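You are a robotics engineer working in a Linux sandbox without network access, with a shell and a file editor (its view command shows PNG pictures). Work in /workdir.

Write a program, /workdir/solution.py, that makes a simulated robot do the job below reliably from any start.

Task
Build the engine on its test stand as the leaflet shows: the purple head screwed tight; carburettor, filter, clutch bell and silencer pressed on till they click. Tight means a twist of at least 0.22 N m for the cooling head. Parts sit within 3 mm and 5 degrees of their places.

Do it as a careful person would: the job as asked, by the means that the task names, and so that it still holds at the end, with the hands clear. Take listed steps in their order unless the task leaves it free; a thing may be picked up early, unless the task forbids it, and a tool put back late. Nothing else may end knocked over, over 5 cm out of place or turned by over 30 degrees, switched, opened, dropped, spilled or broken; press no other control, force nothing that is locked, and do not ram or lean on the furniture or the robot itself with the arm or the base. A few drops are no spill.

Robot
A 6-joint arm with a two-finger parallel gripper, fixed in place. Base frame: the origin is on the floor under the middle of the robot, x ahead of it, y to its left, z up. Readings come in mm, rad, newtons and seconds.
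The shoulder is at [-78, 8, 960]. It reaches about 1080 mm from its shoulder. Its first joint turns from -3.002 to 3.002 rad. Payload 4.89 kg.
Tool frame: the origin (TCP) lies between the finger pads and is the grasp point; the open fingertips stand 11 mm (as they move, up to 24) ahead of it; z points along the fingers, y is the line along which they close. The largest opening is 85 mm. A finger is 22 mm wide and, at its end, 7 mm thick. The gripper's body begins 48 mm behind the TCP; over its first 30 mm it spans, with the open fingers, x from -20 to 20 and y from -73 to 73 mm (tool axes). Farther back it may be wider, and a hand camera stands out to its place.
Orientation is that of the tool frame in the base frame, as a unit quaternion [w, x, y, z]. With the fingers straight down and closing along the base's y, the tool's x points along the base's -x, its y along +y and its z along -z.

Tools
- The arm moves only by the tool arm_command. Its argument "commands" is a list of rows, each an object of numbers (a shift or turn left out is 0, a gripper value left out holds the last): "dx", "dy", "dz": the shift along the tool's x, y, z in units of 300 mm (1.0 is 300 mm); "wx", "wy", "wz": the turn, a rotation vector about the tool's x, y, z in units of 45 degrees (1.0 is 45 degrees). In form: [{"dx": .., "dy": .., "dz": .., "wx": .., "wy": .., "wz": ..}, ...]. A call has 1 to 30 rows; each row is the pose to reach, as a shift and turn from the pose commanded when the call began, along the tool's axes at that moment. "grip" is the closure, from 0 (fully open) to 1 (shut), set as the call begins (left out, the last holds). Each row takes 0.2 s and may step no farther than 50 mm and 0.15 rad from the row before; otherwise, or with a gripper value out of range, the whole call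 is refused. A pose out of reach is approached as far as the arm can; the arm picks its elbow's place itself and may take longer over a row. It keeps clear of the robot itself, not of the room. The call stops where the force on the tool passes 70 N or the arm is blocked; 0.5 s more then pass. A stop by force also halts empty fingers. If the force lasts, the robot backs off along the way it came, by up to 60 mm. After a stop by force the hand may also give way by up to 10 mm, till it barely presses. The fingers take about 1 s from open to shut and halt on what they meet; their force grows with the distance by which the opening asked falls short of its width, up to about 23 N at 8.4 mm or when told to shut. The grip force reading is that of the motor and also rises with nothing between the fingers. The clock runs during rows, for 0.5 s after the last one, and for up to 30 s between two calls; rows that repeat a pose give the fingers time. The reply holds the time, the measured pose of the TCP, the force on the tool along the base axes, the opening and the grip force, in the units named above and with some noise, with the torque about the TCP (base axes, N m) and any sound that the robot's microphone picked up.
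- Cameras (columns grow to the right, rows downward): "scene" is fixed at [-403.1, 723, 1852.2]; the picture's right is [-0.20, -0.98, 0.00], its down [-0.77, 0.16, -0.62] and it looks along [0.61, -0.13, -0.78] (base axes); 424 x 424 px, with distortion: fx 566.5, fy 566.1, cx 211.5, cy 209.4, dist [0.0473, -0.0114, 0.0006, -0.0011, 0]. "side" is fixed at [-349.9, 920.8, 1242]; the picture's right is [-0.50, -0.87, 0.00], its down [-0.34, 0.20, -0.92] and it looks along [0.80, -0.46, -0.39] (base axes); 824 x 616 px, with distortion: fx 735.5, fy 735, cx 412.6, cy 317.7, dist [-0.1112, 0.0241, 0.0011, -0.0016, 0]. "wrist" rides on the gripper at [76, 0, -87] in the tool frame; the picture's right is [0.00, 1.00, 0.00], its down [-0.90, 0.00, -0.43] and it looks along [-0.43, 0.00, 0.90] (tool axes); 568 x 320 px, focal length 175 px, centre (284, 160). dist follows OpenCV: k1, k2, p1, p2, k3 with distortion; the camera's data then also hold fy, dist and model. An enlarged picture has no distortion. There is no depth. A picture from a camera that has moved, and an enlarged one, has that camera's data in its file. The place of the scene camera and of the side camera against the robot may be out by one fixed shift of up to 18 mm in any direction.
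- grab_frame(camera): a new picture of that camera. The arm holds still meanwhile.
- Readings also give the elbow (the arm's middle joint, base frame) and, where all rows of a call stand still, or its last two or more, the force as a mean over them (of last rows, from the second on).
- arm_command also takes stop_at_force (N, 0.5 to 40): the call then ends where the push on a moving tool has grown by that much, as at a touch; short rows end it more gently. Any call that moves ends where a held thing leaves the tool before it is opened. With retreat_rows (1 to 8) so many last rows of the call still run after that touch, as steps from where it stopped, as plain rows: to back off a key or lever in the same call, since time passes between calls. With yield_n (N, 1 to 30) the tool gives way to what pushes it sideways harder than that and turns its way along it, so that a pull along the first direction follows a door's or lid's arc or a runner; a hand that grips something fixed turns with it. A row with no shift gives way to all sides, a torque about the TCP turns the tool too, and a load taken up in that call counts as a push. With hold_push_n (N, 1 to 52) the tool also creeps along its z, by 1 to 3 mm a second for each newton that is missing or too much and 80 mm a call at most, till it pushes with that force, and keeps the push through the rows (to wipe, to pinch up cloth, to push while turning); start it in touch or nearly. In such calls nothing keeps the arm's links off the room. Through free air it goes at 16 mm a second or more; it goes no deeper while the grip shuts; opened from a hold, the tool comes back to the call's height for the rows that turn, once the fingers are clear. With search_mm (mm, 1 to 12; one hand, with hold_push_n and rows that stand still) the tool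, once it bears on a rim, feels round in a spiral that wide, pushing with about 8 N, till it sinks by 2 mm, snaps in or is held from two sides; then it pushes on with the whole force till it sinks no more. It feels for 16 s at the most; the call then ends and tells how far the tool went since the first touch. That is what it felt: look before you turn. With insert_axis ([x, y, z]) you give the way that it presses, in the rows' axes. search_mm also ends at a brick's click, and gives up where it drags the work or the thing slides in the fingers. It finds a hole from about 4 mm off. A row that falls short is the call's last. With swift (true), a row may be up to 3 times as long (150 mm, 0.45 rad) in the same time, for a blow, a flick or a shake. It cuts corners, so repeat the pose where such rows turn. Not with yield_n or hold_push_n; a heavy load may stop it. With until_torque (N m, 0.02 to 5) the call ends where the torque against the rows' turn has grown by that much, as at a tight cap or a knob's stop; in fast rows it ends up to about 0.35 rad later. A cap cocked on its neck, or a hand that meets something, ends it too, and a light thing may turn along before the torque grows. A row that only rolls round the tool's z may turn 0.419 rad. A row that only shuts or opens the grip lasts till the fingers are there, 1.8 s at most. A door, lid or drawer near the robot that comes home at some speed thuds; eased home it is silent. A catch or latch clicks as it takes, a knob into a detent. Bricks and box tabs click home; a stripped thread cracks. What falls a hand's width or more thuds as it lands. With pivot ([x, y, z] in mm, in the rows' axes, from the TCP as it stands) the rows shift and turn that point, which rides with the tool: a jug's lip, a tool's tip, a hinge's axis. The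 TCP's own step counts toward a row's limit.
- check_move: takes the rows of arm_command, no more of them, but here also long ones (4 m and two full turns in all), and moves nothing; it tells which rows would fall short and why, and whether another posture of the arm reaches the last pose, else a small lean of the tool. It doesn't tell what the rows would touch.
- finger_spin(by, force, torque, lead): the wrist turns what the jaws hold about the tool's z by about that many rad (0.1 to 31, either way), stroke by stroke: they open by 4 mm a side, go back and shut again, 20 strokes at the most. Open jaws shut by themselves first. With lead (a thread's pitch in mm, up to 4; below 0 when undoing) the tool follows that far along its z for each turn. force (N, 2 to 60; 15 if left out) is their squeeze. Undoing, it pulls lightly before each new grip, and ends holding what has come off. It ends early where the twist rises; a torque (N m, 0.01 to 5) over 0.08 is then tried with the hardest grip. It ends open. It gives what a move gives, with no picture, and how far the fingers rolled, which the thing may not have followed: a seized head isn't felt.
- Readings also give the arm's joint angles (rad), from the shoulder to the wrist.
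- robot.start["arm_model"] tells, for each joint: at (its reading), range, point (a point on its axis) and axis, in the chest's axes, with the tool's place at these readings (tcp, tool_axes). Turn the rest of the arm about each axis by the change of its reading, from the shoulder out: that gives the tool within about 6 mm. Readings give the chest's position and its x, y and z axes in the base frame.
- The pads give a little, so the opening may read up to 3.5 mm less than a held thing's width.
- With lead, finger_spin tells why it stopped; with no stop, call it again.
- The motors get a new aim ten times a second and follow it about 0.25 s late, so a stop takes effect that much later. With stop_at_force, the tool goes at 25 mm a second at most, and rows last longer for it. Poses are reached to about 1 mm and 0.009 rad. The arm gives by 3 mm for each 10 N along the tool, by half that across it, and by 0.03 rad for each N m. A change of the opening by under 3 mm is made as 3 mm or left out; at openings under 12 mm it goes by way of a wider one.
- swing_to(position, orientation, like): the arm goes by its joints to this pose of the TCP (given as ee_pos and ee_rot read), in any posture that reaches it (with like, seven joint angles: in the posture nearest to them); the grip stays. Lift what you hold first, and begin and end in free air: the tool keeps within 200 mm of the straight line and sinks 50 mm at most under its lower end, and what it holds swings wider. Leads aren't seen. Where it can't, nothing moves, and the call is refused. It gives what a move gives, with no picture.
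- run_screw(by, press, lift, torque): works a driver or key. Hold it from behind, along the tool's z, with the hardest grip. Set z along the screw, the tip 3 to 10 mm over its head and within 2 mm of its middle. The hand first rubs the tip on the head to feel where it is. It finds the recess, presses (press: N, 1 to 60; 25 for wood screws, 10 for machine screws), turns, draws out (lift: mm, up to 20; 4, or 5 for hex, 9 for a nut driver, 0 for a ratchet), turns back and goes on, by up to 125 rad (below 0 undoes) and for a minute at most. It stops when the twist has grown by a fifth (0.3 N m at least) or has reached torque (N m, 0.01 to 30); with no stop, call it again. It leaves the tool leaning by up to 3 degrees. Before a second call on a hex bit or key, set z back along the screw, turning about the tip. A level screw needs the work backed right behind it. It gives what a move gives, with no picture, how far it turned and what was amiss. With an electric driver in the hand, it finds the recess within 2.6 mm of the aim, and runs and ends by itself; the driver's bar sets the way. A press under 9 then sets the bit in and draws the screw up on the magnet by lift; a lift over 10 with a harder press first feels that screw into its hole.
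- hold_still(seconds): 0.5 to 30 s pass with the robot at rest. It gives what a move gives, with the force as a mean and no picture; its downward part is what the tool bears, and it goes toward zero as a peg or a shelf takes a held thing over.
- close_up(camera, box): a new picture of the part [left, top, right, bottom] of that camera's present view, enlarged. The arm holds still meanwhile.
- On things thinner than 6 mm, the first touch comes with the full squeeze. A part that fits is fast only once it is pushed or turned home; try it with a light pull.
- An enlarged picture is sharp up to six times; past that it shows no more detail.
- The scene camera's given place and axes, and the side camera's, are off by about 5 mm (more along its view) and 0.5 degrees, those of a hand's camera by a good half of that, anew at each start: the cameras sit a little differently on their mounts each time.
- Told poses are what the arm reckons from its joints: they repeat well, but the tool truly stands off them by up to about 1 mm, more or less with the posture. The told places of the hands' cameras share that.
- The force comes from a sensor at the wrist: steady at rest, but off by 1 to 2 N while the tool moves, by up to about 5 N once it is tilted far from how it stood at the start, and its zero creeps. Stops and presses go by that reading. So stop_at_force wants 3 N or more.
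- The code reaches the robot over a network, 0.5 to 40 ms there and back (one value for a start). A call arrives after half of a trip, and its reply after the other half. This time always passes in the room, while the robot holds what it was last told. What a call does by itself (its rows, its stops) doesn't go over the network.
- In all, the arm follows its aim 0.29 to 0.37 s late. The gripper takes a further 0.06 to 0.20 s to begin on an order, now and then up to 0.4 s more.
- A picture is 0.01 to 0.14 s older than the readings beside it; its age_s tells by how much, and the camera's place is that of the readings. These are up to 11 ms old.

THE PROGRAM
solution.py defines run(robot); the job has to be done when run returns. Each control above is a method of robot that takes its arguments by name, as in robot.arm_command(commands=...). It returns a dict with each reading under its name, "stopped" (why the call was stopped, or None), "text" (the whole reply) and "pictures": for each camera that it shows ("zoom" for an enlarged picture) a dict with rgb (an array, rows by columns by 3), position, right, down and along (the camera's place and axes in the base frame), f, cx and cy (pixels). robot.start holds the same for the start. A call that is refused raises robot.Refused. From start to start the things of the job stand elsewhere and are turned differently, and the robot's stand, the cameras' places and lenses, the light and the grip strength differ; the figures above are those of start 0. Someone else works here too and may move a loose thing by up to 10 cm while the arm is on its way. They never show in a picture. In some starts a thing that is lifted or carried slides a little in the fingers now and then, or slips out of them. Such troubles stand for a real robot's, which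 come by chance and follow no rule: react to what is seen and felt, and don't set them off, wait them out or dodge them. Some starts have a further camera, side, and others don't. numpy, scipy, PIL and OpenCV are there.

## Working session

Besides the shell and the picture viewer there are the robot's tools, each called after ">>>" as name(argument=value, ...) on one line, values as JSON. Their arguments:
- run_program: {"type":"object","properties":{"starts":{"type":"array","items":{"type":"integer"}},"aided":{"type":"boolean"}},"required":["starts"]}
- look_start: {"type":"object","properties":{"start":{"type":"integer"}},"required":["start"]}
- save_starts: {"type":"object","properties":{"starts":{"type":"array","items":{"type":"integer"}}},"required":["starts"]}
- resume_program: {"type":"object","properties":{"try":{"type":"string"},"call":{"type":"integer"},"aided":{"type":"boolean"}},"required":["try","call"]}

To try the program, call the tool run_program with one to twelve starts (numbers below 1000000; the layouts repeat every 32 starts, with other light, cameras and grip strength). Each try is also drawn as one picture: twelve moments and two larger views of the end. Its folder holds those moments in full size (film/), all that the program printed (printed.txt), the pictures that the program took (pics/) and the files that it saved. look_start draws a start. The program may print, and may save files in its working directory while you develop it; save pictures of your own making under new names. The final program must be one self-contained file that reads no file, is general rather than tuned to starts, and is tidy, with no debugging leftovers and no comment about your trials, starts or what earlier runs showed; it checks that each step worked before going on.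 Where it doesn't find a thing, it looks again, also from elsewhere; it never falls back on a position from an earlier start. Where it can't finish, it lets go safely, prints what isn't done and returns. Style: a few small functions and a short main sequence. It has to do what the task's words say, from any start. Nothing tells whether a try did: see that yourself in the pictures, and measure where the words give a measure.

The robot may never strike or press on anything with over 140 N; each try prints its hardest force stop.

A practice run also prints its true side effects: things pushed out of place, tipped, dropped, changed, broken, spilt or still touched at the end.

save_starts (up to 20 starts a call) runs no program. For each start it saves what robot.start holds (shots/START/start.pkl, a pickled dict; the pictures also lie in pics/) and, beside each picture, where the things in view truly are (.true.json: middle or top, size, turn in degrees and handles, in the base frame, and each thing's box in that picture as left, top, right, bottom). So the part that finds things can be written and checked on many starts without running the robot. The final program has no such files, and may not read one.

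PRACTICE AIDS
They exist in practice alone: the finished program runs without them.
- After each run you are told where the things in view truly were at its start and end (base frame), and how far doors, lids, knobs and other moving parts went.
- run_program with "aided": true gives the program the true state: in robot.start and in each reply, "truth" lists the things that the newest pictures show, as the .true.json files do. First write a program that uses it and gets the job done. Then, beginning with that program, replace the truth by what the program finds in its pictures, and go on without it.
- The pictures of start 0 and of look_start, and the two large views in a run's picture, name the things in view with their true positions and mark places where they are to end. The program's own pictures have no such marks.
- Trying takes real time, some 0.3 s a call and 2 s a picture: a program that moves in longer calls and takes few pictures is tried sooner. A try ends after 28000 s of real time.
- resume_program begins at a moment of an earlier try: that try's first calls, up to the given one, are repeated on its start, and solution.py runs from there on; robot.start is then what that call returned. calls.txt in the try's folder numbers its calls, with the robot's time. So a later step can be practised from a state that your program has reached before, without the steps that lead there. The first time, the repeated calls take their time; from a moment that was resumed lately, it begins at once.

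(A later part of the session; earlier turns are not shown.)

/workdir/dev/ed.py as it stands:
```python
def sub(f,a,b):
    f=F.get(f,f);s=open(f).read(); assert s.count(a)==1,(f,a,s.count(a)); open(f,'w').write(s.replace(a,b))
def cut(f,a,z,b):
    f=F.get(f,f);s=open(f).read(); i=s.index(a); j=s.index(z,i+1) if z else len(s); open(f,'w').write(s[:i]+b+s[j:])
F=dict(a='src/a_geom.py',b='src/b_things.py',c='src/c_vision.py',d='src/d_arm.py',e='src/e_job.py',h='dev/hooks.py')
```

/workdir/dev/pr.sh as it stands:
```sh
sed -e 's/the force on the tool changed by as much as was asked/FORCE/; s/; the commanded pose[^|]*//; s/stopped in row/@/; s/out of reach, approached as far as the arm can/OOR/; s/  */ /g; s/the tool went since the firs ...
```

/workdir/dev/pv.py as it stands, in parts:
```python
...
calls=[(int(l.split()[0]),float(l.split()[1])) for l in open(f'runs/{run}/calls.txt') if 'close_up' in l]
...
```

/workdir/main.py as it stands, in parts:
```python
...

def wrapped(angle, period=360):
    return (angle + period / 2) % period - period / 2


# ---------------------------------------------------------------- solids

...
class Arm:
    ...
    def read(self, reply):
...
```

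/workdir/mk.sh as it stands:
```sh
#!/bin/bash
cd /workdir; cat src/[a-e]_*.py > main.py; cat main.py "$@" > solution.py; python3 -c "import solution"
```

>>> run_program(starts=[127,128,129,130,131,132,133,134,135,136,155,156])

```text
start 127: the program ran to its end; ended at 834 s after 318 calls; force stops 0; side effects: none; picture: runs/021_start127/film.png
truly, at the start (base frame, mm): cylinder liner middle [263.0, 651.0, 755.0], turned 84.0 degrees; glow plug insert middle [593.0, 363.0, 751.0], turned 153.0 degrees; flywheel middle [573.0, 494.0, 763.0], turned 135.0 degrees; fuel tank middle [622.0, 623.0, 762.0], turned 153.0 degrees; cooling head middle [193.0, 701.0, 764.0], turned -88.0 degrees; carburettor middle [413.0, 642.0, 758.0], turned 148.0 degrees; air filter middle [484.0, 367.0, 758.0], turned -26.0 degrees; silencer middle [313.0, 839.0, 757.0], turned -45.0 degrees; clutch bell middle [644.0, 558.0, 760.0], turned 135.0 degrees
truly, at the end (base frame, mm): cylinder liner middle [491.0, 690.0, 827.0], turned -106.0 degrees; glow plug insert middle [491.0, 690.0, 848.0], turned -177.0 degrees; flywheel middle [546.0, 635.0, 790.0], turned -135.0 degrees; fuel tank middle [468.0, 618.0, 770.0], turned -45.0 degrees; cooling head middle [491.0, 690.0, 857.0], turned -145.0 degrees; carburettor middle [529.0, 651.0, 822.0], turned -45.0 degrees; air filter middle [529.0, 651.0, 848.0], turned 78.0 degrees; silencer middle [435.0, 746.0, 816.0], turned 45.0 degrees; clutch bell middle [558.0, 623.0, 790.0], turned 45.0 degrees; engine leaflet middle [627.0, 873.0, 873.0], turned -50.0 degrees
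truly, parts that move: top desk cabinet drawer slides from 0 (shut) to 315 (open) mm: 0 at the start, 0 to 0 on the way, 0 at the end
The cylinder liner: it slipped out of the fingers.
The silencer: it slipped out of the fingers.

start 128: the program ran to its end; ended at 1119 s after 451 calls; force stops 0; side effects: none; picture: runs/021_start128/film.png
truly, at the start (base frame, mm): cylinder liner middle [303.0, 527.0, 755.0], turned 163.0 degrees; glow plug insert middle [493.0, 441.0, 751.0], turned 141.0 degrees; flywheel middle [573.0, 424.0, 763.0], turned 135.0 degrees; fuel tank middle [334.0, 628.0, 762.0], turned -45.0 degrees; cooling head middle [191.0, 703.0, 764.0], turned 30.0 degrees; carburettor middle [275.0, 723.0, 758.0], turned 131.0 degrees; air filter middle [190.0, 585.0, 758.0], turned -27.0 degrees; silencer middle [313.0, 769.0, 757.0], turned -45.0 degrees; clutch bell middle [644.0, 487.0, 760.0], turned 135.0 degrees; rod eye middle [-28.0, 856.0, 765.0], turned -45.0 degrees
truly, at the end (base frame, mm): cylinder liner middle [492.0, 619.0, 827.0], turned 109.0 degrees; glow plug insert middle [492.0, 619.0, 848.0], turned 141.0 degrees; flywheel middle [546.0, 564.0, 790.0], turned -135.0 degrees; fuel tank middle [468.0, 547.0, 770.0], turned -44.0 degrees; cooling head middle [491.0, 619.0, 857.0], turned -24.0 degrees; carburettor middle [530.0, 581.0, 822.0], turned 135.0 degrees; air filter middle [530.0, 581.0, 848.0], turned 152.0 degrees; silencer middle [435.0, 675.0, 816.0], turned -136.0 degrees; clutch bell middle [558.0, 552.0, 790.0], turned 45.0 degrees; engine leaflet middle [623.0, 818.0, 873.0], turned -41.0 degrees
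truly, parts that move: top desk cabinet drawer slides from 0 (shut) to 315 (open) mm: 0 at the start, 0 to 0 on the way, 0 at the end
The cylinder liner: it slipped out of the fingers.
The cooling head: it slipped out of the fingers.
The air filter: it slipped out of the fingers.
The air filter: the hand did not get where it was sent.
The air filter: it slipped out of the fingers.
The air filter: the hand did not get where it was sent.

start 129: the program ran to its end; ended at 847 s after 352 calls; force stops 0; side effects: none; picture: runs/021_start129/film.png
truly, at the start (base frame, mm): cylinder liner middle [508.0, 483.0, 755.0], turned 70.0 degrees; glow plug insert middle [426.0, 527.0, 751.0], turned 10.0 degrees; flywheel middle [573.0, 565.0, 763.0], turned 135.0 degrees; fuel tank middle [535.0, 833.0, 762.0], turned -17.0 degrees; cooling head middle [268.0, 786.0, 764.0], turned 15.0 degrees; carburettor middle [338.0, 615.0, 758.0], turned 8.0 degrees; air filter middle [705.0, 562.0, 758.0], turned 61.0 degrees; silencer middle [313.0, 910.0, 757.0], turned -45.0 degrees; clutch bell middle [644.0, 629.0, 760.0], turned 135.0 degrees
truly, at the end (base frame, mm): cylinder liner middle [491.0, 760.0, 827.0], turned 83.0 degrees; glow plug insert middle [491.0, 760.0, 848.0], turned 99.0 degrees; flywheel middle [546.0, 706.0, 790.0], turned 45.0 degrees; fuel tank middle [468.0, 688.0, 770.0], turned -45.0 degrees; cooling head middle [491.0, 760.0, 857.0], turned -20.0 degrees; carburettor middle [530.0, 722.0, 822.0], turned 135.0 degrees; air filter middle [530.0, 722.0, 848.0], turned 166.0 degrees; silencer middle [435.0, 816.0, 816.0], turned 45.0 degrees; clutch bell middle [558.0, 693.0, 790.0], turned 46.0 degrees; engine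 leaflet middle [725.0, 852.0, 873.0], turned -44.0 degrees
The glow plug insert: the hand did not get where it was sent.
The glow plug insert: the hand did not get where it was sent.
The glow plug insert: the hand did not get where it was sent.

start 130: the program ran to its end; ended at 783 s after 277 calls; force stops 0; side effects: none; picture: runs/021_start130/film.png
truly, at the start (base frame, mm): cylinder liner middle [578.0, 412.0, 755.0], turned -32.0 degrees; glow plug insert middle [399.0, 571.0, 751.0], turned 82.0 degrees; flywheel middle [680.0, 388.0, 763.0], turned 135.0 degrees; fuel tank middle [656.0, 305.0, 762.0], turned 119.0 degrees; cooling head middle [518.0, 683.0, 764.0], turned -89.0 degrees; carburettor middle [343.0, 513.0, 758.0], turned 141.0 degrees; air filter middle [721.0, 508.0, 758.0], turned 180.0 degrees; silencer middle [419.0, 733.0, 757.0], turned -45.0 degrees; clutch bell middle [750.0, 452.0, 760.0], turned 135.0 degrees
truly, at the end (base frame, mm): cylinder liner middle [598.0, 583.0, 827.0], turned -15.0 degrees; glow plug insert middle [598.0, 584.0, 848.0], turned 82.0 degrees; flywheel middle [652.0, 529.0, 790.0], turned -135.0 degrees; fuel tank middle [574.0, 511.0, 770.0], turned -45.0 degrees; cooling head middle [598.0, 583.0, 857.0], turned -113.0 degrees; carburettor middle [636.0, 545.0, 822.0], turned -45.0 degrees; air filter middle [636.0, 545.0, 848.0], turned -15.0 degrees; silencer middle [541.0, 639.0, 816.0], turned 47.0 degrees; clutch bell middle [664.0, 516.0, 790.0], turned 45.0 degrees; engine leaflet middle [779.0, 737.0, 873.0], turned -38.0 degrees
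The fuel tank: it is no longer where it was seen.

start 131: the program ran to its end; ended at 686 s after 259 calls; force stops 0; side effects: none; picture: runs/021_start131/film.png
truly, at the start (base frame, mm): cylinder liner middle [501.0, 706.0, 755.0], turned -164.0 degrees; glow plug insert middle [646.0, 578.0, 751.0], turned -108.0 degrees; flywheel middle [609.0, 388.0, 763.0], turned 135.0 degrees; fuel tank middle [540.0, 273.0, 762.0], turned -133.0 degrees; cooling head middle [265.0, 700.0, 764.0], turned -151.0 degrees; carburettor middle [425.0, 546.0, 758.0], turned -83.0 degrees; air filter middle [732.0, 394.0, 758.0], turned -47.0 degrees; silencer middle [349.0, 733.0, 757.0], turned -45.0 degrees; clutch bell middle [680.0, 452.0, 760.0], turned 135.0 degrees; rod eye middle [7.0, 820.0, 765.0], turned -45.0 degrees; spring retainer middle [60.0, 859.0, 754.0], turned -45.0 degrees
truly, at the end (base frame, mm): cylinder liner middle [527.0, 583.0, 827.0], turned -163.0 degrees; glow plug insert middle [526.0, 583.0, 848.0], turned -93.0 degrees; flywheel middle [581.0, 529.0, 790.0], turned 45.0 degrees; fuel tank middle [503.0, 511.0, 770.0], turned -45.0 degrees; cooling head middle [527.0, 583.0, 857.0], turned 164.0 degrees; carburettor middle [565.0, 545.0, 822.0], turned -45.0 degrees; air filter middle [565.0, 545.0, 848.0], turned 74.0 degrees; silencer middle [471.0, 639.0, 816.0], turned 54.0 degrees; clutch bell middle [594.0, 516.0, 790.0], turned -135.0 degrees; engine leaflet middle [653.0, 822.0, 873.0], turned -46.0 degrees

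start 132: the program ran to its end; ended at 632 s after 351 calls; force stops 0; side effects: none; picture: runs/021_start132/film.png
truly, at the start (base frame, mm): cylinder liner middle [1001.0, 66.0, 755.0], turned -148.0 degrees; glow plug insert middle [716.0, 137.0, 751.0], turned -16.0 degrees; flywheel middle [855.0, -56.0, 763.0], turned 90.0 degrees; fuel tank middle [797.0, 13.0, 762.0], turned 66.0 degrees; cooling head middle [784.0, 271.0, 764.0], turned -33.0 degrees; carburettor middle [826.0, 355.0, 758.0], turned -136.0 degrees; air filter middle [941.0, 261.0, 758.0], turned 66.0 degrees; silencer middle [915.0, 372.0, 757.0], turned -90.0 degrees; clutch bell middle [950.0, -61.0, 760.0], turned 90.0 degrees
truly, at the end (base frame, mm): cylinder liner middle [958.0, 109.0, 763.0], turned -172.0 degrees; glow plug insert middle [716.0, 137.0, 751.0], turned -16.0 degrees; flywheel middle [855.0, -56.0, 763.0], turned 90.0 degrees; fuel tank middle [868.0, 105.0, 770.0], turned 90.0 degrees; cooling head middle [784.0, 271.0, 764.0], turned -33.0 degrees; carburettor middle [826.0, 355.0, 758.0], turned -136.0 degrees; air filter middle [941.0, 261.0, 758.0], turned 66.0 degrees; silencer middle [915.0, 372.0, 757.0], turned -90.0 degrees; clutch bell middle [950.0, -61.0, 760.0], turned 90.0 degrees; engine leaflet middle [1164.0, 101.0, 873.0], turned -97.0 degrees
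The cylinder liner: it slipped out of the fingers.
The cylinder liner: it was not found.
The cylinder liner: it was not found.
The cylinder liner: it was not found.
The cylinder liner: it was not found.
Stopped: the cylinder liner could not be fitted. Not done: cylinder liner, glow plug insert, cooling head, carburettor, air filter, flywheel, clutch bell, silencer.

start 133: the program ran to its end; ended at 872 s after 357 calls; force stops 0; side effects: none; picture: runs/021_start133/film.png
truly, at the start (base frame, mm): cylinder liner middle [198.0, 662.0, 755.0], turned 99.0 degrees; glow plug insert middle [346.0, 417.0, 751.0], turned 58.0 degrees; flywheel middle [573.0, 424.0, 763.0], turned 135.0 degrees; fuel tank middle [582.0, 305.0, 762.0], turned -149.0 degrees; cooling head middle [512.0, 466.0, 764.0], turned 3.0 degrees; carburettor middle [423.0, 745.0, 758.0], turned -105.0 degrees; air filter middle [293.0, 546.0, 758.0], turned 174.0 degrees; silencer middle [313.0, 769.0, 757.0], turned -45.0 degrees; clutch bell middle [644.0, 487.0, 760.0], turned 135.0 degrees; rod eye middle [-28.0, 856.0, 765.0], turned -45.0 degrees; wide model wheel middle [226.0, 948.0, 776.0], turned -45.0 degrees; spring retainer middle [25.0, 894.0, 754.0], turned -45.0 degrees
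truly, at the end (base frame, mm): cylinder liner middle [491.0, 619.0, 827.0], turned 84.0 degrees; glow plug insert middle [491.0, 618.0, 848.0], turned 61.0 degrees; flywheel middle [546.0, 564.0, 790.0], turned 45.0 degrees; fuel tank middle [468.0, 547.0, 770.0], turned -45.0 degrees; cooling head middle [491.0, 619.0, 857.0], turned -11.0 degrees; carburettor middle [530.0, 581.0, 822.0], turned -45.0 degrees; air filter middle [530.0, 581.0, 848.0], turned -107.0 degrees; silencer middle [435.0, 675.0, 816.0], turned -135.0 degrees; clutch bell middle [558.0, 552.0, 790.0], turned -135.0 degrees; engine leaflet middle [721.0, 774.0, 873.0], turned -61.0 degrees
truly, parts that move: top desk cabinet drawer slides from 0 (shut) to 315 (open) mm: 0 at the start, 0 to 0 on the way, 0 at the end
The flywheel: it slipped out of the fingers.
The clutch bell: it slipped out of the fingers.
The silencer: it slipped out of the fingers.

start 134: the program ran to its end; ended at 712 s after 283 calls; force stops 0; side effects: none; picture: runs/021_start134/film.png
truly, at the start (base frame, mm): cylinder liner middle [517.0, 852.0, 755.0], turned 126.0 degrees; glow plug insert middle [362.0, 773.0, 751.0], turned 86.0 degrees; flywheel middle [644.0, 494.0, 763.0], turned 135.0 degrees; fuel tank middle [552.0, 462.0, 762.0], turned -123.0 degrees; cooling head middle [300.0, 736.0, 764.0], turned -79.0 degrees; carburettor middle [439.0, 931.0, 758.0], turned -139.0 degrees; air filter middle [374.0, 533.0, 758.0], turned 175.0 degrees; silencer middle [384.0, 839.0, 757.0], turned -45.0 degrees; clutch bell middle [715.0, 558.0, 760.0], turned 135.0 degrees
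truly, at the end (base frame, mm): cylinder liner middle [562.0, 689.0, 827.0], turned 135.0 degrees; glow plug insert middle [562.0, 690.0, 848.0], turned 72.0 degrees; flywheel middle [617.0, 635.0, 790.0], turned -135.0 degrees; fuel tank middle [539.0, 617.0, 770.0], turned -45.0 degrees; cooling head middle [562.0, 689.0, 857.0], turned -117.0 degrees; carburettor middle [600.0, 651.0, 822.0], turned -45.0 degrees; air filter middle [600.0, 651.0, 848.0], turned -95.0 degrees; silencer middle [506.0, 746.0, 816.0], turned 47.0 degrees; clutch bell middle [629.0, 623.0, 790.0], turned -136.0 degrees; engine leaflet middle [707.0, 903.0, 873.0], turned -48.0 degrees
truly, parts that move: top desk cabinet drawer slides from 0 (shut) to 315 (open) mm: 0 at the start, 0 to 0 on the way, 0 at the end

start 135: the program ran to its end; ended at 686 s after 281 calls; force stops 0; side effects: none; picture: runs/021_start135/film.png
truly, at the start (base frame, mm): cylinder liner middle [655.0, 586.0, 755.0], turned 68.0 degrees; glow plug insert middle [452.0, 433.0, 751.0], turned -161.0 degrees; flywheel middle [609.0, 459.0, 763.0], turned 135.0 degrees; fuel tank middle [547.0, 487.0, 762.0], turned -141.0 degrees; cooling head middle [320.0, 704.0, 764.0], turned -113.0 degrees; carburettor middle [715.0, 475.0, 758.0], turned 167.0 degrees; air filter middle [429.0, 611.0, 758.0], turned -103.0 degrees; silencer middle [349.0, 804.0, 757.0], turned -45.0 degrees; clutch bell middle [680.0, 523.0, 760.0], turned 135.0 degrees
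truly, at the end (base frame, mm): cylinder liner middle [527.0, 654.0, 827.0], turned 81.0 degrees; glow plug insert middle [527.0, 654.0, 848.0], turned -146.0 degrees; flywheel middle [581.0, 600.0, 790.0], turned 45.0 degrees; fuel tank middle [503.0, 582.0, 770.0], turned -45.0 degrees; cooling head middle [527.0, 654.0, 857.0], turned -161.0 degrees; carburettor middle [565.0, 616.0, 822.0], turned -45.0 degrees; air filter middle [565.0, 616.0, 848.0], turned 32.0 degrees; silencer middle [471.0, 710.0, 816.0], turned 49.0 degrees; clutch bell middle [594.0, 587.0, 790.0], turned -135.0 degrees; engine leaflet middle [680.0, 803.0, 873.0], turned -41.0 degrees

start 136: the program ran to its end; ended at 665 s after 268 calls; force stops 0; side effects: none; picture: runs/021_start136/film.png
truly, at the start (base frame, mm): cylinder liner middle [534.0, 804.0, 755.0], turned -175.0 degrees; glow plug insert middle [303.0, 794.0, 751.0], turned 64.0 degrees; flywheel middle [644.0, 494.0, 763.0], turned 135.0 degrees; fuel tank middle [636.0, 385.0, 762.0], turned -107.0 degrees; cooling head middle [360.0, 737.0, 764.0], turned 165.0 degrees; carburettor middle [540.0, 550.0, 758.0], turned 48.0 degrees; air filter middle [647.0, 592.0, 758.0], turned 14.0 degrees; silencer middle [384.0, 839.0, 757.0], turned -45.0 degrees; clutch bell middle [715.0, 558.0, 760.0], turned 135.0 degrees
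truly, at the end (base frame, mm): cylinder liner middle [562.0, 689.0, 827.0], turned -140.0 degrees; glow plug insert middle [562.0, 689.0, 848.0], turned 20.0 degrees; flywheel middle [617.0, 635.0, 790.0], turned 45.0 degrees; fuel tank middle [539.0, 617.0, 770.0], turned -45.0 degrees; cooling head middle [562.0, 689.0, 857.0], turned 133.0 degrees; carburettor middle [600.0, 651.0, 822.0], turned 135.0 degrees; air filter middle [600.0, 651.0, 848.0], turned 45.0 degrees; silencer middle [506.0, 746.0, 816.0], turned 87.0 degrees; clutch bell middle [629.0, 623.0, 790.0], turned -135.0 degrees; engine leaflet middle [687.0, 887.0, 873.0], turned -46.0 degrees

start 155: the program ran to its end; ended at 1020 s after 394 calls; force stops 0; side effects: none; picture: runs/021_start155/film.png
truly, at the start (base frame, mm): cylinder liner middle [102.0, 723.0, 755.0], turned 131.0 degrees; glow plug insert middle [377.0, 541.0, 751.0], turned -42.0 degrees; flywheel middle [503.0, 494.0, 763.0], turned 135.0 degrees; fuel tank middle [409.0, 467.0, 762.0], turned 158.0 degrees; cooling head middle [291.0, 612.0, 764.0], turned 128.0 degrees; carburettor middle [337.0, 838.0, 758.0], turned 73.0 degrees; air filter middle [227.0, 728.0, 758.0], turned 175.0 degrees; silencer middle [243.0, 839.0, 757.0], turned -45.0 degrees; clutch bell middle [573.0, 558.0, 760.0], turned 135.0 degrees
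truly, at the end (base frame, mm): cylinder liner middle [421.0, 689.0, 827.0], turned 53.0 degrees; glow plug insert middle [420.0, 689.0, 848.0], turned -43.0 degrees; flywheel middle [475.0, 635.0, 790.0], turned -135.0 degrees; fuel tank middle [397.0, 617.0, 770.0], turned -45.0 degrees; cooling head middle [421.0, 689.0, 857.0], turned 81.0 degrees; carburettor middle [459.0, 651.0, 822.0], turned 135.0 degrees; air filter middle [459.0, 651.0, 848.0], turned -110.0 degrees; silencer middle [365.0, 746.0, 816.0], turned -136.0 degrees; clutch bell middle [488.0, 623.0, 790.0], turned -135.0 degrees; engine leaflet middle [676.0, 808.0, 873.0], turned -36.0 degrees
The cylinder liner: it slipped out of the fingers.
The cylinder liner: it is no longer where it was seen.
The flywheel: it is not seen at its place.
The flywheel: it slipped out of the fingers.

start 156: the program ran to its end; ended at 630 s after 250 calls; force stops 0; side effects: none; picture: runs/021_start156/film.png
truly, at the start (base frame, mm): cylinder liner middle [306.0, 788.0, 755.0], turned -109.0 degrees; glow plug insert middle [478.0, 765.0, 751.0], turned -20.0 degrees; flywheel middle [644.0, 495.0, 763.0], turned 135.0 degrees; fuel tank middle [428.0, 727.0, 762.0], turned 117.0 degrees; cooling head middle [298.0, 678.0, 764.0], turned 15.0 degrees; carburettor middle [373.0, 571.0, 758.0], turned 73.0 degrees; air filter middle [589.0, 542.0, 758.0], turned -78.0 degrees; silencer middle [384.0, 839.0, 757.0], turned -45.0 degrees; clutch bell middle [715.0, 558.0, 760.0], turned 135.0 degrees
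truly, at the end (base frame, mm): cylinder liner middle [562.0, 689.0, 827.0], turned -124.0 degrees; glow plug insert middle [562.0, 689.0, 848.0], turned -79.0 degrees; flywheel middle [616.0, 635.0, 790.0], turned -135.0 degrees; fuel tank middle [538.0, 618.0, 770.0], turned 135.0 degrees; cooling head middle [562.0, 690.0, 857.0], turned -18.0 degrees; carburettor middle [600.0, 651.0, 822.0], turned 135.0 degrees; air filter middle [600.0, 651.0, 848.0], turned 57.0 degrees; silencer middle [506.0, 746.0, 816.0], turned -136.0 degrees; clutch bell middle [629.0, 623.0, 790.0], turned 46.0 degrees; engine leaflet middle [677.0, 871.0, 873.0], turned -52.0 degrees
```

View /workdir/runs/021_start132/film.png

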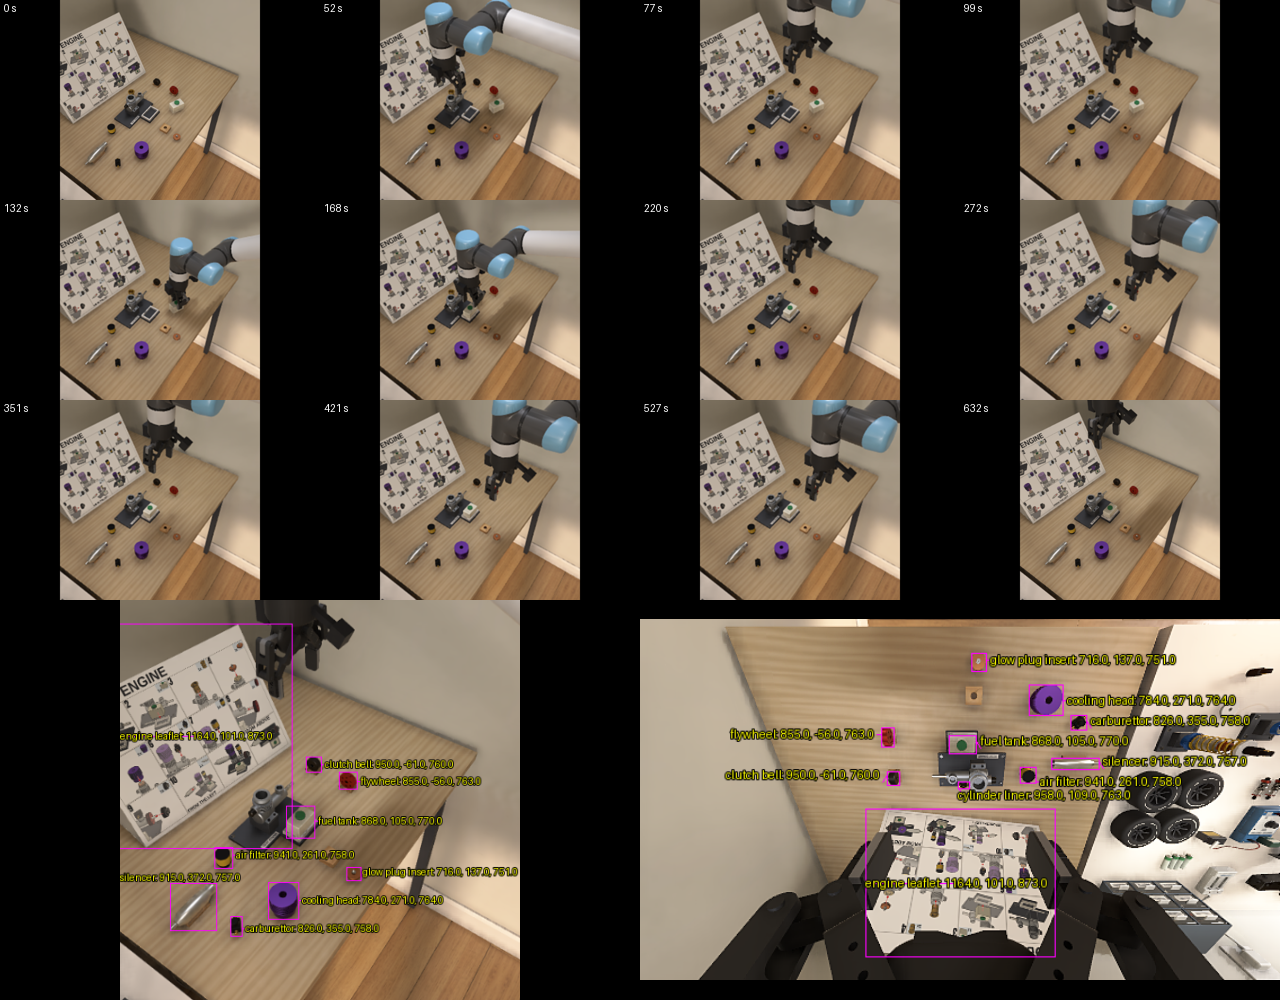

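```bash
cd /workdir && cat dev/pv.py && ls runs/021_start132 && ls runs/021_start132/pics | wc -l && sed -n 50,130p runs/021_start132/calls.txt | cut -c1-170
```

```text
# pv.py run t0 t1 : the close-ups between two robot times
import cv2,numpy as np,glob,os,sys
run=sys.argv[1]
ks=sorted(int(os.path.basename(f).split('_')[0]) for f in glob.glob(f'runs/{run}/pics/*zoom.png'))
calls=[(int(l.split()[0]),float(l.split()[1])) for l in open(f'runs/{run}/calls.txt') if 'close_up' in l]
ims=[]
for (c,t),k in zip(calls,ks):
    if float(sys.argv[2])<=t<=float(sys.argv[3]):
        im=cv2.resize(cv2.imread(f'runs/{run}/pics/{k:03d}_zoom.png'),(355,200),interpolation=cv2.INTER_AREA);cv2.putText(im,f'c{c} t{t:.0f} p{k}',(5,16),0,.5,(0,0,255),1,cv2.LINE_AA);ims.append(im)
print(len(ims));ims=ims[:16];ims+=[ims[0]*0]*(-len(ims)%4)
cv2.imwrite('v/pv.png',np.vstack([np.hstack(ims[i:i+4]) for i in range(0,len(ims),4)]))
calls.txt
film
film.png
pics
printed.txt
solution.py
470
50 152.7 s arm_command
51 155.3 s arm_command
52 157.2 s arm_command
53 158.3 s arm_command
54 159.4 s arm_command
55 160.6 s arm_command
56 162.3 s arm_command
57 162.3 s close_up
58 164.1 s close_up
59 167.7 s arm_command
60 169.0 s arm_command
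61 172.9 s arm_command
62 177.9 s arm_command
63 177.9 s close_up
64 181.8 s arm_command
65 183.0 s arm_command
66 184.9 s arm_command
67 186.2 s arm_command
68 187.3 s arm_command
69 189.3 s arm_command
70 190.6 s arm_command
71 192.5 s arm_command
72 192.5 s close_up
73 192.6 s close_up
74 193.0 s close_up
75 194.0 s close_up
76 207.0 s close_up
77 215.9 s close_up
78 215.9 s close_up
79 216.0 s close_up
80 219.6 s close_up
81 222.6 s close_up
82 226.1 s close_up
83 226.2 s close_up
84 228.3 s arm_command
85 230.4 s arm_command
86 231.7 s arm_command
87 232.6 s arm_command
88 232.6 s close_up
89 232.7 s close_up
90 233.0 s close_up
91 233.0 s close_up
92 242.9 s close_up
93 245.2 s close_up
94 247.4 s close_up
95 247.4 s close_up
96 250.8 s close_up
97 252.5 s arm_command
98 255.8 s arm_command
99 257.1 s arm_command
100 257.9 s arm_command
101 257.9 s close_up
102 258.0 s close_up
103 258.4 s close_up
104 260.9 s close_up
105 261.5 s close_up
106 261.6 s close_up
107 262.2 s close_up
108 264.8 s close_up
109 264.8 s close_up
110 265.5 s close_up
111 266.2 s close_up
112 268.1 s close_up
113 269.7 s arm_command
114 272.2 s arm_command
115 273.5 s arm_command
116 274.4 s arm_command
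117 274.4 s close_up
118 274.5 s close_up
119 276.6 s close_up
120 276.7 s close_up
121 278.4 s close_up
122 280.1 s close_up
123 291.0 s close_up
124 293.2 s close_up
125 295.2 s close_up
126 305.7 s close_up
127 314.1 s close_up
128 314.1 s close_up
129 315.9 s close_up
130 325.4 s close_up
```

```bash
cd /workdir && sed -n 130,165p runs/021_start132/calls.txt | tr '\n' ';' && python3 dev/pv.py 021_start132 326 380
```

```text
130 325.4 s close_up;131 325.9 s close_up;132 326.5 s close_up;133 328.5 s arm_command;134 330.5 s arm_command;135 331.8 s arm_command;136 332.7 s arm_command;137 332.7 s close_up;138 332.8 s close_up;139 332.9 s close_up;140 334.7 s arm_command;141 336.2 s arm_command;142 337.4 s arm_command;143 338.3 s arm_command;144 338.3 s close_up;145 338.4 s close_up;146 338.7 s close_up;147 339.6 s close_up;148 351.3 s close_up;149 358.3 s close_up;150 358.4 s close_up;151 361.5 s close_up;152 364.2 s close_up;153 364.3 s close_up;154 367.5 s close_up;155 369.6 s arm_command;156 371.8 s arm_command;157 373.1 s arm_command;158 374.0 s arm_command;159 374.0 s close_up;160 374.1 s close_up;161 374.3 s close_up;162 374.4 s close_up;163 376.6 s close_up;164 378.3 s close_up;165 378.3 s close_up;22
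```

View /workdir/v/pv.png

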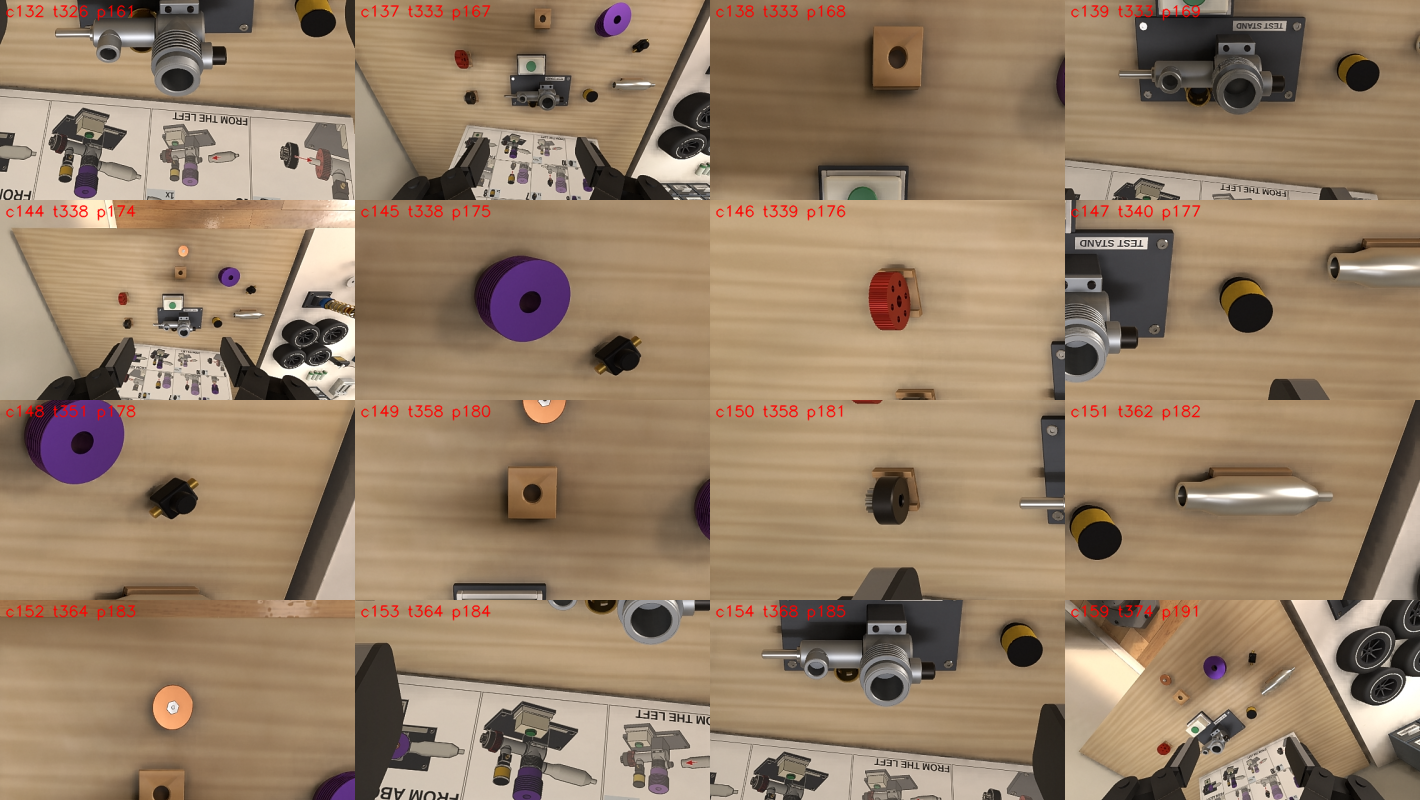

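```bash
cd /workdir && cat > dev/cl.py <<'EOF'
# cl.py run : compact list of calls (time of each close-up; count of moves between)
import sys
out=[];n=0
for l in open(f'runs/{sys.argv[1]}/calls.txt'):
    w=l.split()
    if not w[0].isdigit(): continue
    if 'close_up' in l: out.append((f'+{n} ' if n else '')+f'{float(w[1]):.0f}'); n=0
    elif 'finger' in l: out.append('SPIN')
    else: n+=1
print(' '.join(out))
EOF
python3 dev/cl.py 021_start129; python3 dev/pv.py 021_start129 210 345
```

```text
+1 3 4 4 +1 25 +1 28 +1 31 +1 33 +1 36 +1 39 +4 59 59 60 63 69 77 79 84 90 94 97 97 100 108 111 +5 127 +14 171 +2 182 +4 192 193 +10 218 219 +4 232 +2 237 +3 244 245 +4 255 257 +4 263 263 263 265 268 271 275 277 277 277 +4 283 283 283 284 284 284 286 286 +4 300 +2 306 +14 336 +2 349 +15 380 +2 389 +15 420 +2 433 +4 440 441 +6 452 454 +4 464 +2 470 +3 476 478 SPIN SPIN +4 602 604 +4 614 +2 621 +4 631 632 +10 648 650 +4 663 +2 668 +3 677 678 +11 698 700 +5 714 +2 720 +4 730 731 +4 742 744 +4 754 +2 760 +3 765 765 +9 782 784 +5 801 +2 808 +3 813 814 +12 834 836 +3 843 846
29
```

```bash
cd /workdir && python3 dev/pv.py 021_start129 284 470
```

```text
17
```

View /workdir/v/pv.png

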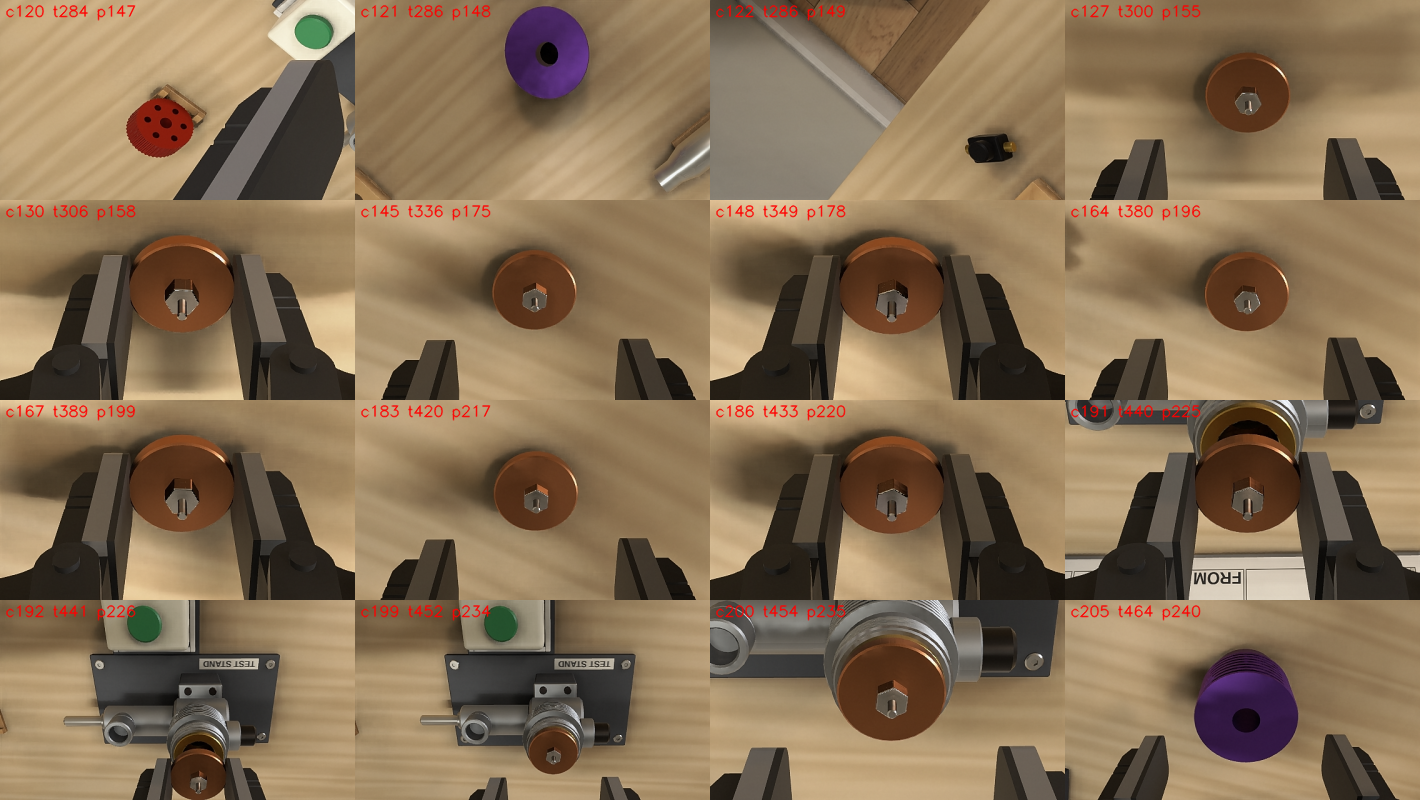

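```bash
cd /workdir && python3 - <<'EOF'
exec(open('dev/ed.py').read())
cut('a','def wrapped(','# ---------------------------------------------------------------- solids','')
EOF
grep -n "wrapped" dev/*.py | head -5; ./mk.sh dev/hooks.py; cat dev/lg.sh
```

```text
dev/plan.py:11:    yaw=45 if abs(wrapped(bearing(c('clutch bell')-c('flywheel'))-45))<20 else 0
dev/reach.py:12:    yaw=45 if abs(wrapped(bearing(c('clutch bell')-c('flywheel'))-45))<20 else 0
# lg.sh run from to [grep -v pattern]
awk -F'[[|]' -v a=$2 -v b=$3 '$2>=a && $2<=b' runs/$1/log.txt | grep -v -E "${4:-ZZZ}" | sh dev/pr.sh | sed -E "s/\{'stop_at_force': ([0-9]+)\}/s\1/; s/\{'grip': ([0-9]\.[0-9]{1,2})[0-9]*\}/grip\1/; s/\(1 is at the shoulder\)//; s/the hand did not get where it was sent/NOTGET/" | cut -c1-${W:-190} | head -${N:-40}
```

>>> run_program(starts=[128,129,155,132], aided=true)

```text
start 128: the program ran to its end; ended at 718 s after 326 calls; force stops 0; side effects: none; picture: runs/022_start128/film.png
truly, at the start (base frame, mm): cylinder liner middle [303.0, 527.0, 755.0], turned 163.0 degrees; glow plug insert middle [493.0, 441.0, 751.0], turned 141.0 degrees; flywheel middle [573.0, 424.0, 763.0], turned 135.0 degrees; fuel tank middle [334.0, 628.0, 762.0], turned -45.0 degrees; cooling head middle [191.0, 703.0, 764.0], turned 30.0 degrees; carburettor middle [275.0, 723.0, 758.0], turned 131.0 degrees; air filter middle [190.0, 585.0, 758.0], turned -27.0 degrees; silencer middle [313.0, 769.0, 757.0], turned -45.0 degrees; clutch bell middle [644.0, 487.0, 760.0], turned 135.0 degrees; rod eye middle [-28.0, 856.0, 765.0], turned -45.0 degrees
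truly, at the end (base frame, mm): cylinder liner middle [492.0, 618.0, 827.0], turned 164.0 degrees; glow plug insert middle [492.0, 618.0, 848.0], turned 141.0 degrees; flywheel middle [546.0, 564.0, 790.0], turned -135.0 degrees; fuel tank middle [468.0, 547.0, 770.0], turned -45.0 degrees; cooling head middle [491.0, 619.0, 857.0], turned -18.0 degrees; carburettor middle [530.0, 581.0, 822.0], turned 135.0 degrees; air filter middle [530.0, 581.0, 848.0], turned 47.0 degrees; silencer middle [435.0, 675.0, 816.0], turned 47.0 degrees; clutch bell middle [558.0, 552.0, 790.0], turned -135.0 degrees; engine leaflet middle [623.0, 818.0, 873.0], turned -41.0 degrees
truly, parts that move: top desk cabinet drawer slides from 0 (shut) to 315 (open) mm: 0 at the start, 0 to 0 on the way, 0 at the end
[217] The flywheel: it slipped out of the fingers.

start 129: the program ran to its end; ended at 779 s after 407 calls; force stops 0; side effects: en glow on the floor; picture: runs/022_start129/film.png
truly, at the start (base frame, mm): cylinder liner middle [508.0, 483.0, 755.0], turned 70.0 degrees; glow plug insert middle [426.0, 527.0, 751.0], turned 10.0 degrees; flywheel middle [573.0, 565.0, 763.0], turned 135.0 degrees; fuel tank middle [535.0, 833.0, 762.0], turned -17.0 degrees; cooling head middle [268.0, 786.0, 764.0], turned 15.0 degrees; carburettor middle [338.0, 615.0, 758.0], turned 8.0 degrees; air filter middle [705.0, 562.0, 758.0], turned 61.0 degrees; silencer middle [313.0, 910.0, 757.0], turned -45.0 degrees; clutch bell middle [644.0, 629.0, 760.0], turned 135.0 degrees
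truly, at the end (base frame, mm): cylinder liner middle [491.0, 760.0, 827.0], turned 84.0 degrees; glow plug insert middle [349.0, 574.0, 11.0], turned -65.0 degrees; flywheel middle [573.0, 565.0, 763.0], turned 135.0 degrees; fuel tank middle [468.0, 688.0, 770.0], turned -45.0 degrees; cooling head middle [268.0, 786.0, 764.0], turned 15.0 degrees; carburettor middle [338.0, 615.0, 758.0], turned 9.0 degrees; air filter middle [705.0, 562.0, 758.0], turned 61.0 degrees; silencer middle [313.0, 910.0, 757.0], turned -45.0 degrees; clutch bell middle [644.0, 629.0, 760.0], turned 135.0 degrees; engine leaflet middle [725.0, 852.0, 873.0], turned -44.0 degrees
[73] The fuel tank: it is not seen at its place.
[175] The glow plug insert: the hand did not get where it was sent.
[194] The glow plug insert: the hand did not get where it was sent.
[213] The glow plug insert: it slipped out of the fingers.
[240] The glow plug insert: the hand did not get where it was sent.
[244] The glow plug insert: it slipped out of the fingers.
[299] The glow plug insert: it was not found.
[352] The glow plug insert: it was not found.
[406] The glow plug insert: it was not found.
[406] Stopped: the glow plug insert could not be fitted. Not done: glow plug insert, cooling head, carburettor, air filter, flywheel, clutch bell, silencer.

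start 155: the program ran to its end; ended at 769 s after 367 calls; force stops 0; side effects: none; picture: runs/022_start155/film.png
truly, at the start (base frame, mm): cylinder liner middle [102.0, 723.0, 755.0], turned 131.0 degrees; glow plug insert middle [377.0, 541.0, 751.0], turned -42.0 degrees; flywheel middle [503.0, 494.0, 763.0], turned 135.0 degrees; fuel tank middle [409.0, 467.0, 762.0], turned 158.0 degrees; cooling head middle [291.0, 612.0, 764.0], turned 128.0 degrees; carburettor middle [337.0, 838.0, 758.0], turned 73.0 degrees; air filter middle [227.0, 728.0, 758.0], turned 175.0 degrees; silencer middle [243.0, 839.0, 757.0], turned -45.0 degrees; clutch bell middle [573.0, 558.0, 760.0], turned 135.0 degrees
truly, at the end (base frame, mm): cylinder liner middle [421.0, 689.0, 827.0], turned 147.0 degrees; glow plug insert middle [420.0, 689.0, 848.0], turned -63.0 degrees; flywheel middle [475.0, 635.0, 790.0], turned 45.0 degrees; fuel tank middle [397.0, 618.0, 770.0], turned -45.0 degrees; cooling head middle [421.0, 689.0, 857.0], turned 78.0 degrees; carburettor middle [459.0, 651.0, 822.0], turned 135.0 degrees; air filter middle [459.0, 651.0, 848.0], turned -106.0 degrees; silencer middle [365.0, 746.0, 816.0], turned 118.0 degrees; clutch bell middle [488.0, 623.0, 790.0], turned -135.0 degrees; engine leaflet middle [676.0, 808.0, 873.0], turned -36.0 degrees
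[77] The cylinder liner: it slipped out of the fingers.
[121] The cylinder liner: it slipped out of the fingers.

start 132: the program ran to its end; ended at 736 s after 339 calls; force stops 0; side effects: none; picture: runs/022_start132/film.png
truly, at the start (base frame, mm): cylinder liner middle [1001.0, 66.0, 755.0], turned -148.0 degrees; glow plug insert middle [716.0, 137.0, 751.0], turned -16.0 degrees; flywheel middle [855.0, -56.0, 763.0], turned 90.0 degrees; fuel tank middle [797.0, 13.0, 762.0], turned 66.0 degrees; cooling head middle [784.0, 271.0, 764.0], turned -33.0 degrees; carburettor middle [826.0, 355.0, 758.0], turned -136.0 degrees; air filter middle [941.0, 261.0, 758.0], turned 66.0 degrees; silencer middle [915.0, 372.0, 757.0], turned -90.0 degrees; clutch bell middle [950.0, -61.0, 760.0], turned 90.0 degrees
truly, at the end (base frame, mm): cylinder liner middle [935.0, 140.0, 827.0], turned -99.0 degrees; glow plug insert middle [935.0, 140.0, 848.0], turned -2.0 degrees; flywheel middle [935.0, 63.0, 790.0], turned 0.0 degrees; fuel tank middle [868.0, 105.0, 770.0], turned 90.0 degrees; cooling head middle [935.0, 140.0, 857.0], turned -87.0 degrees; carburettor middle [935.0, 86.0, 822.0], turned -89.0 degrees; air filter middle [935.0, 86.0, 848.0], turned -175.0 degrees; silencer middle [935.0, 219.0, 816.0], turned 0.0 degrees; clutch bell middle [935.0, 45.0, 790.0], turned 0.0 degrees; engine leaflet middle [1164.0, 101.0, 873.0], turned -97.0 degrees
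[122] The glow plug insert: it is no longer where it was seen.
```

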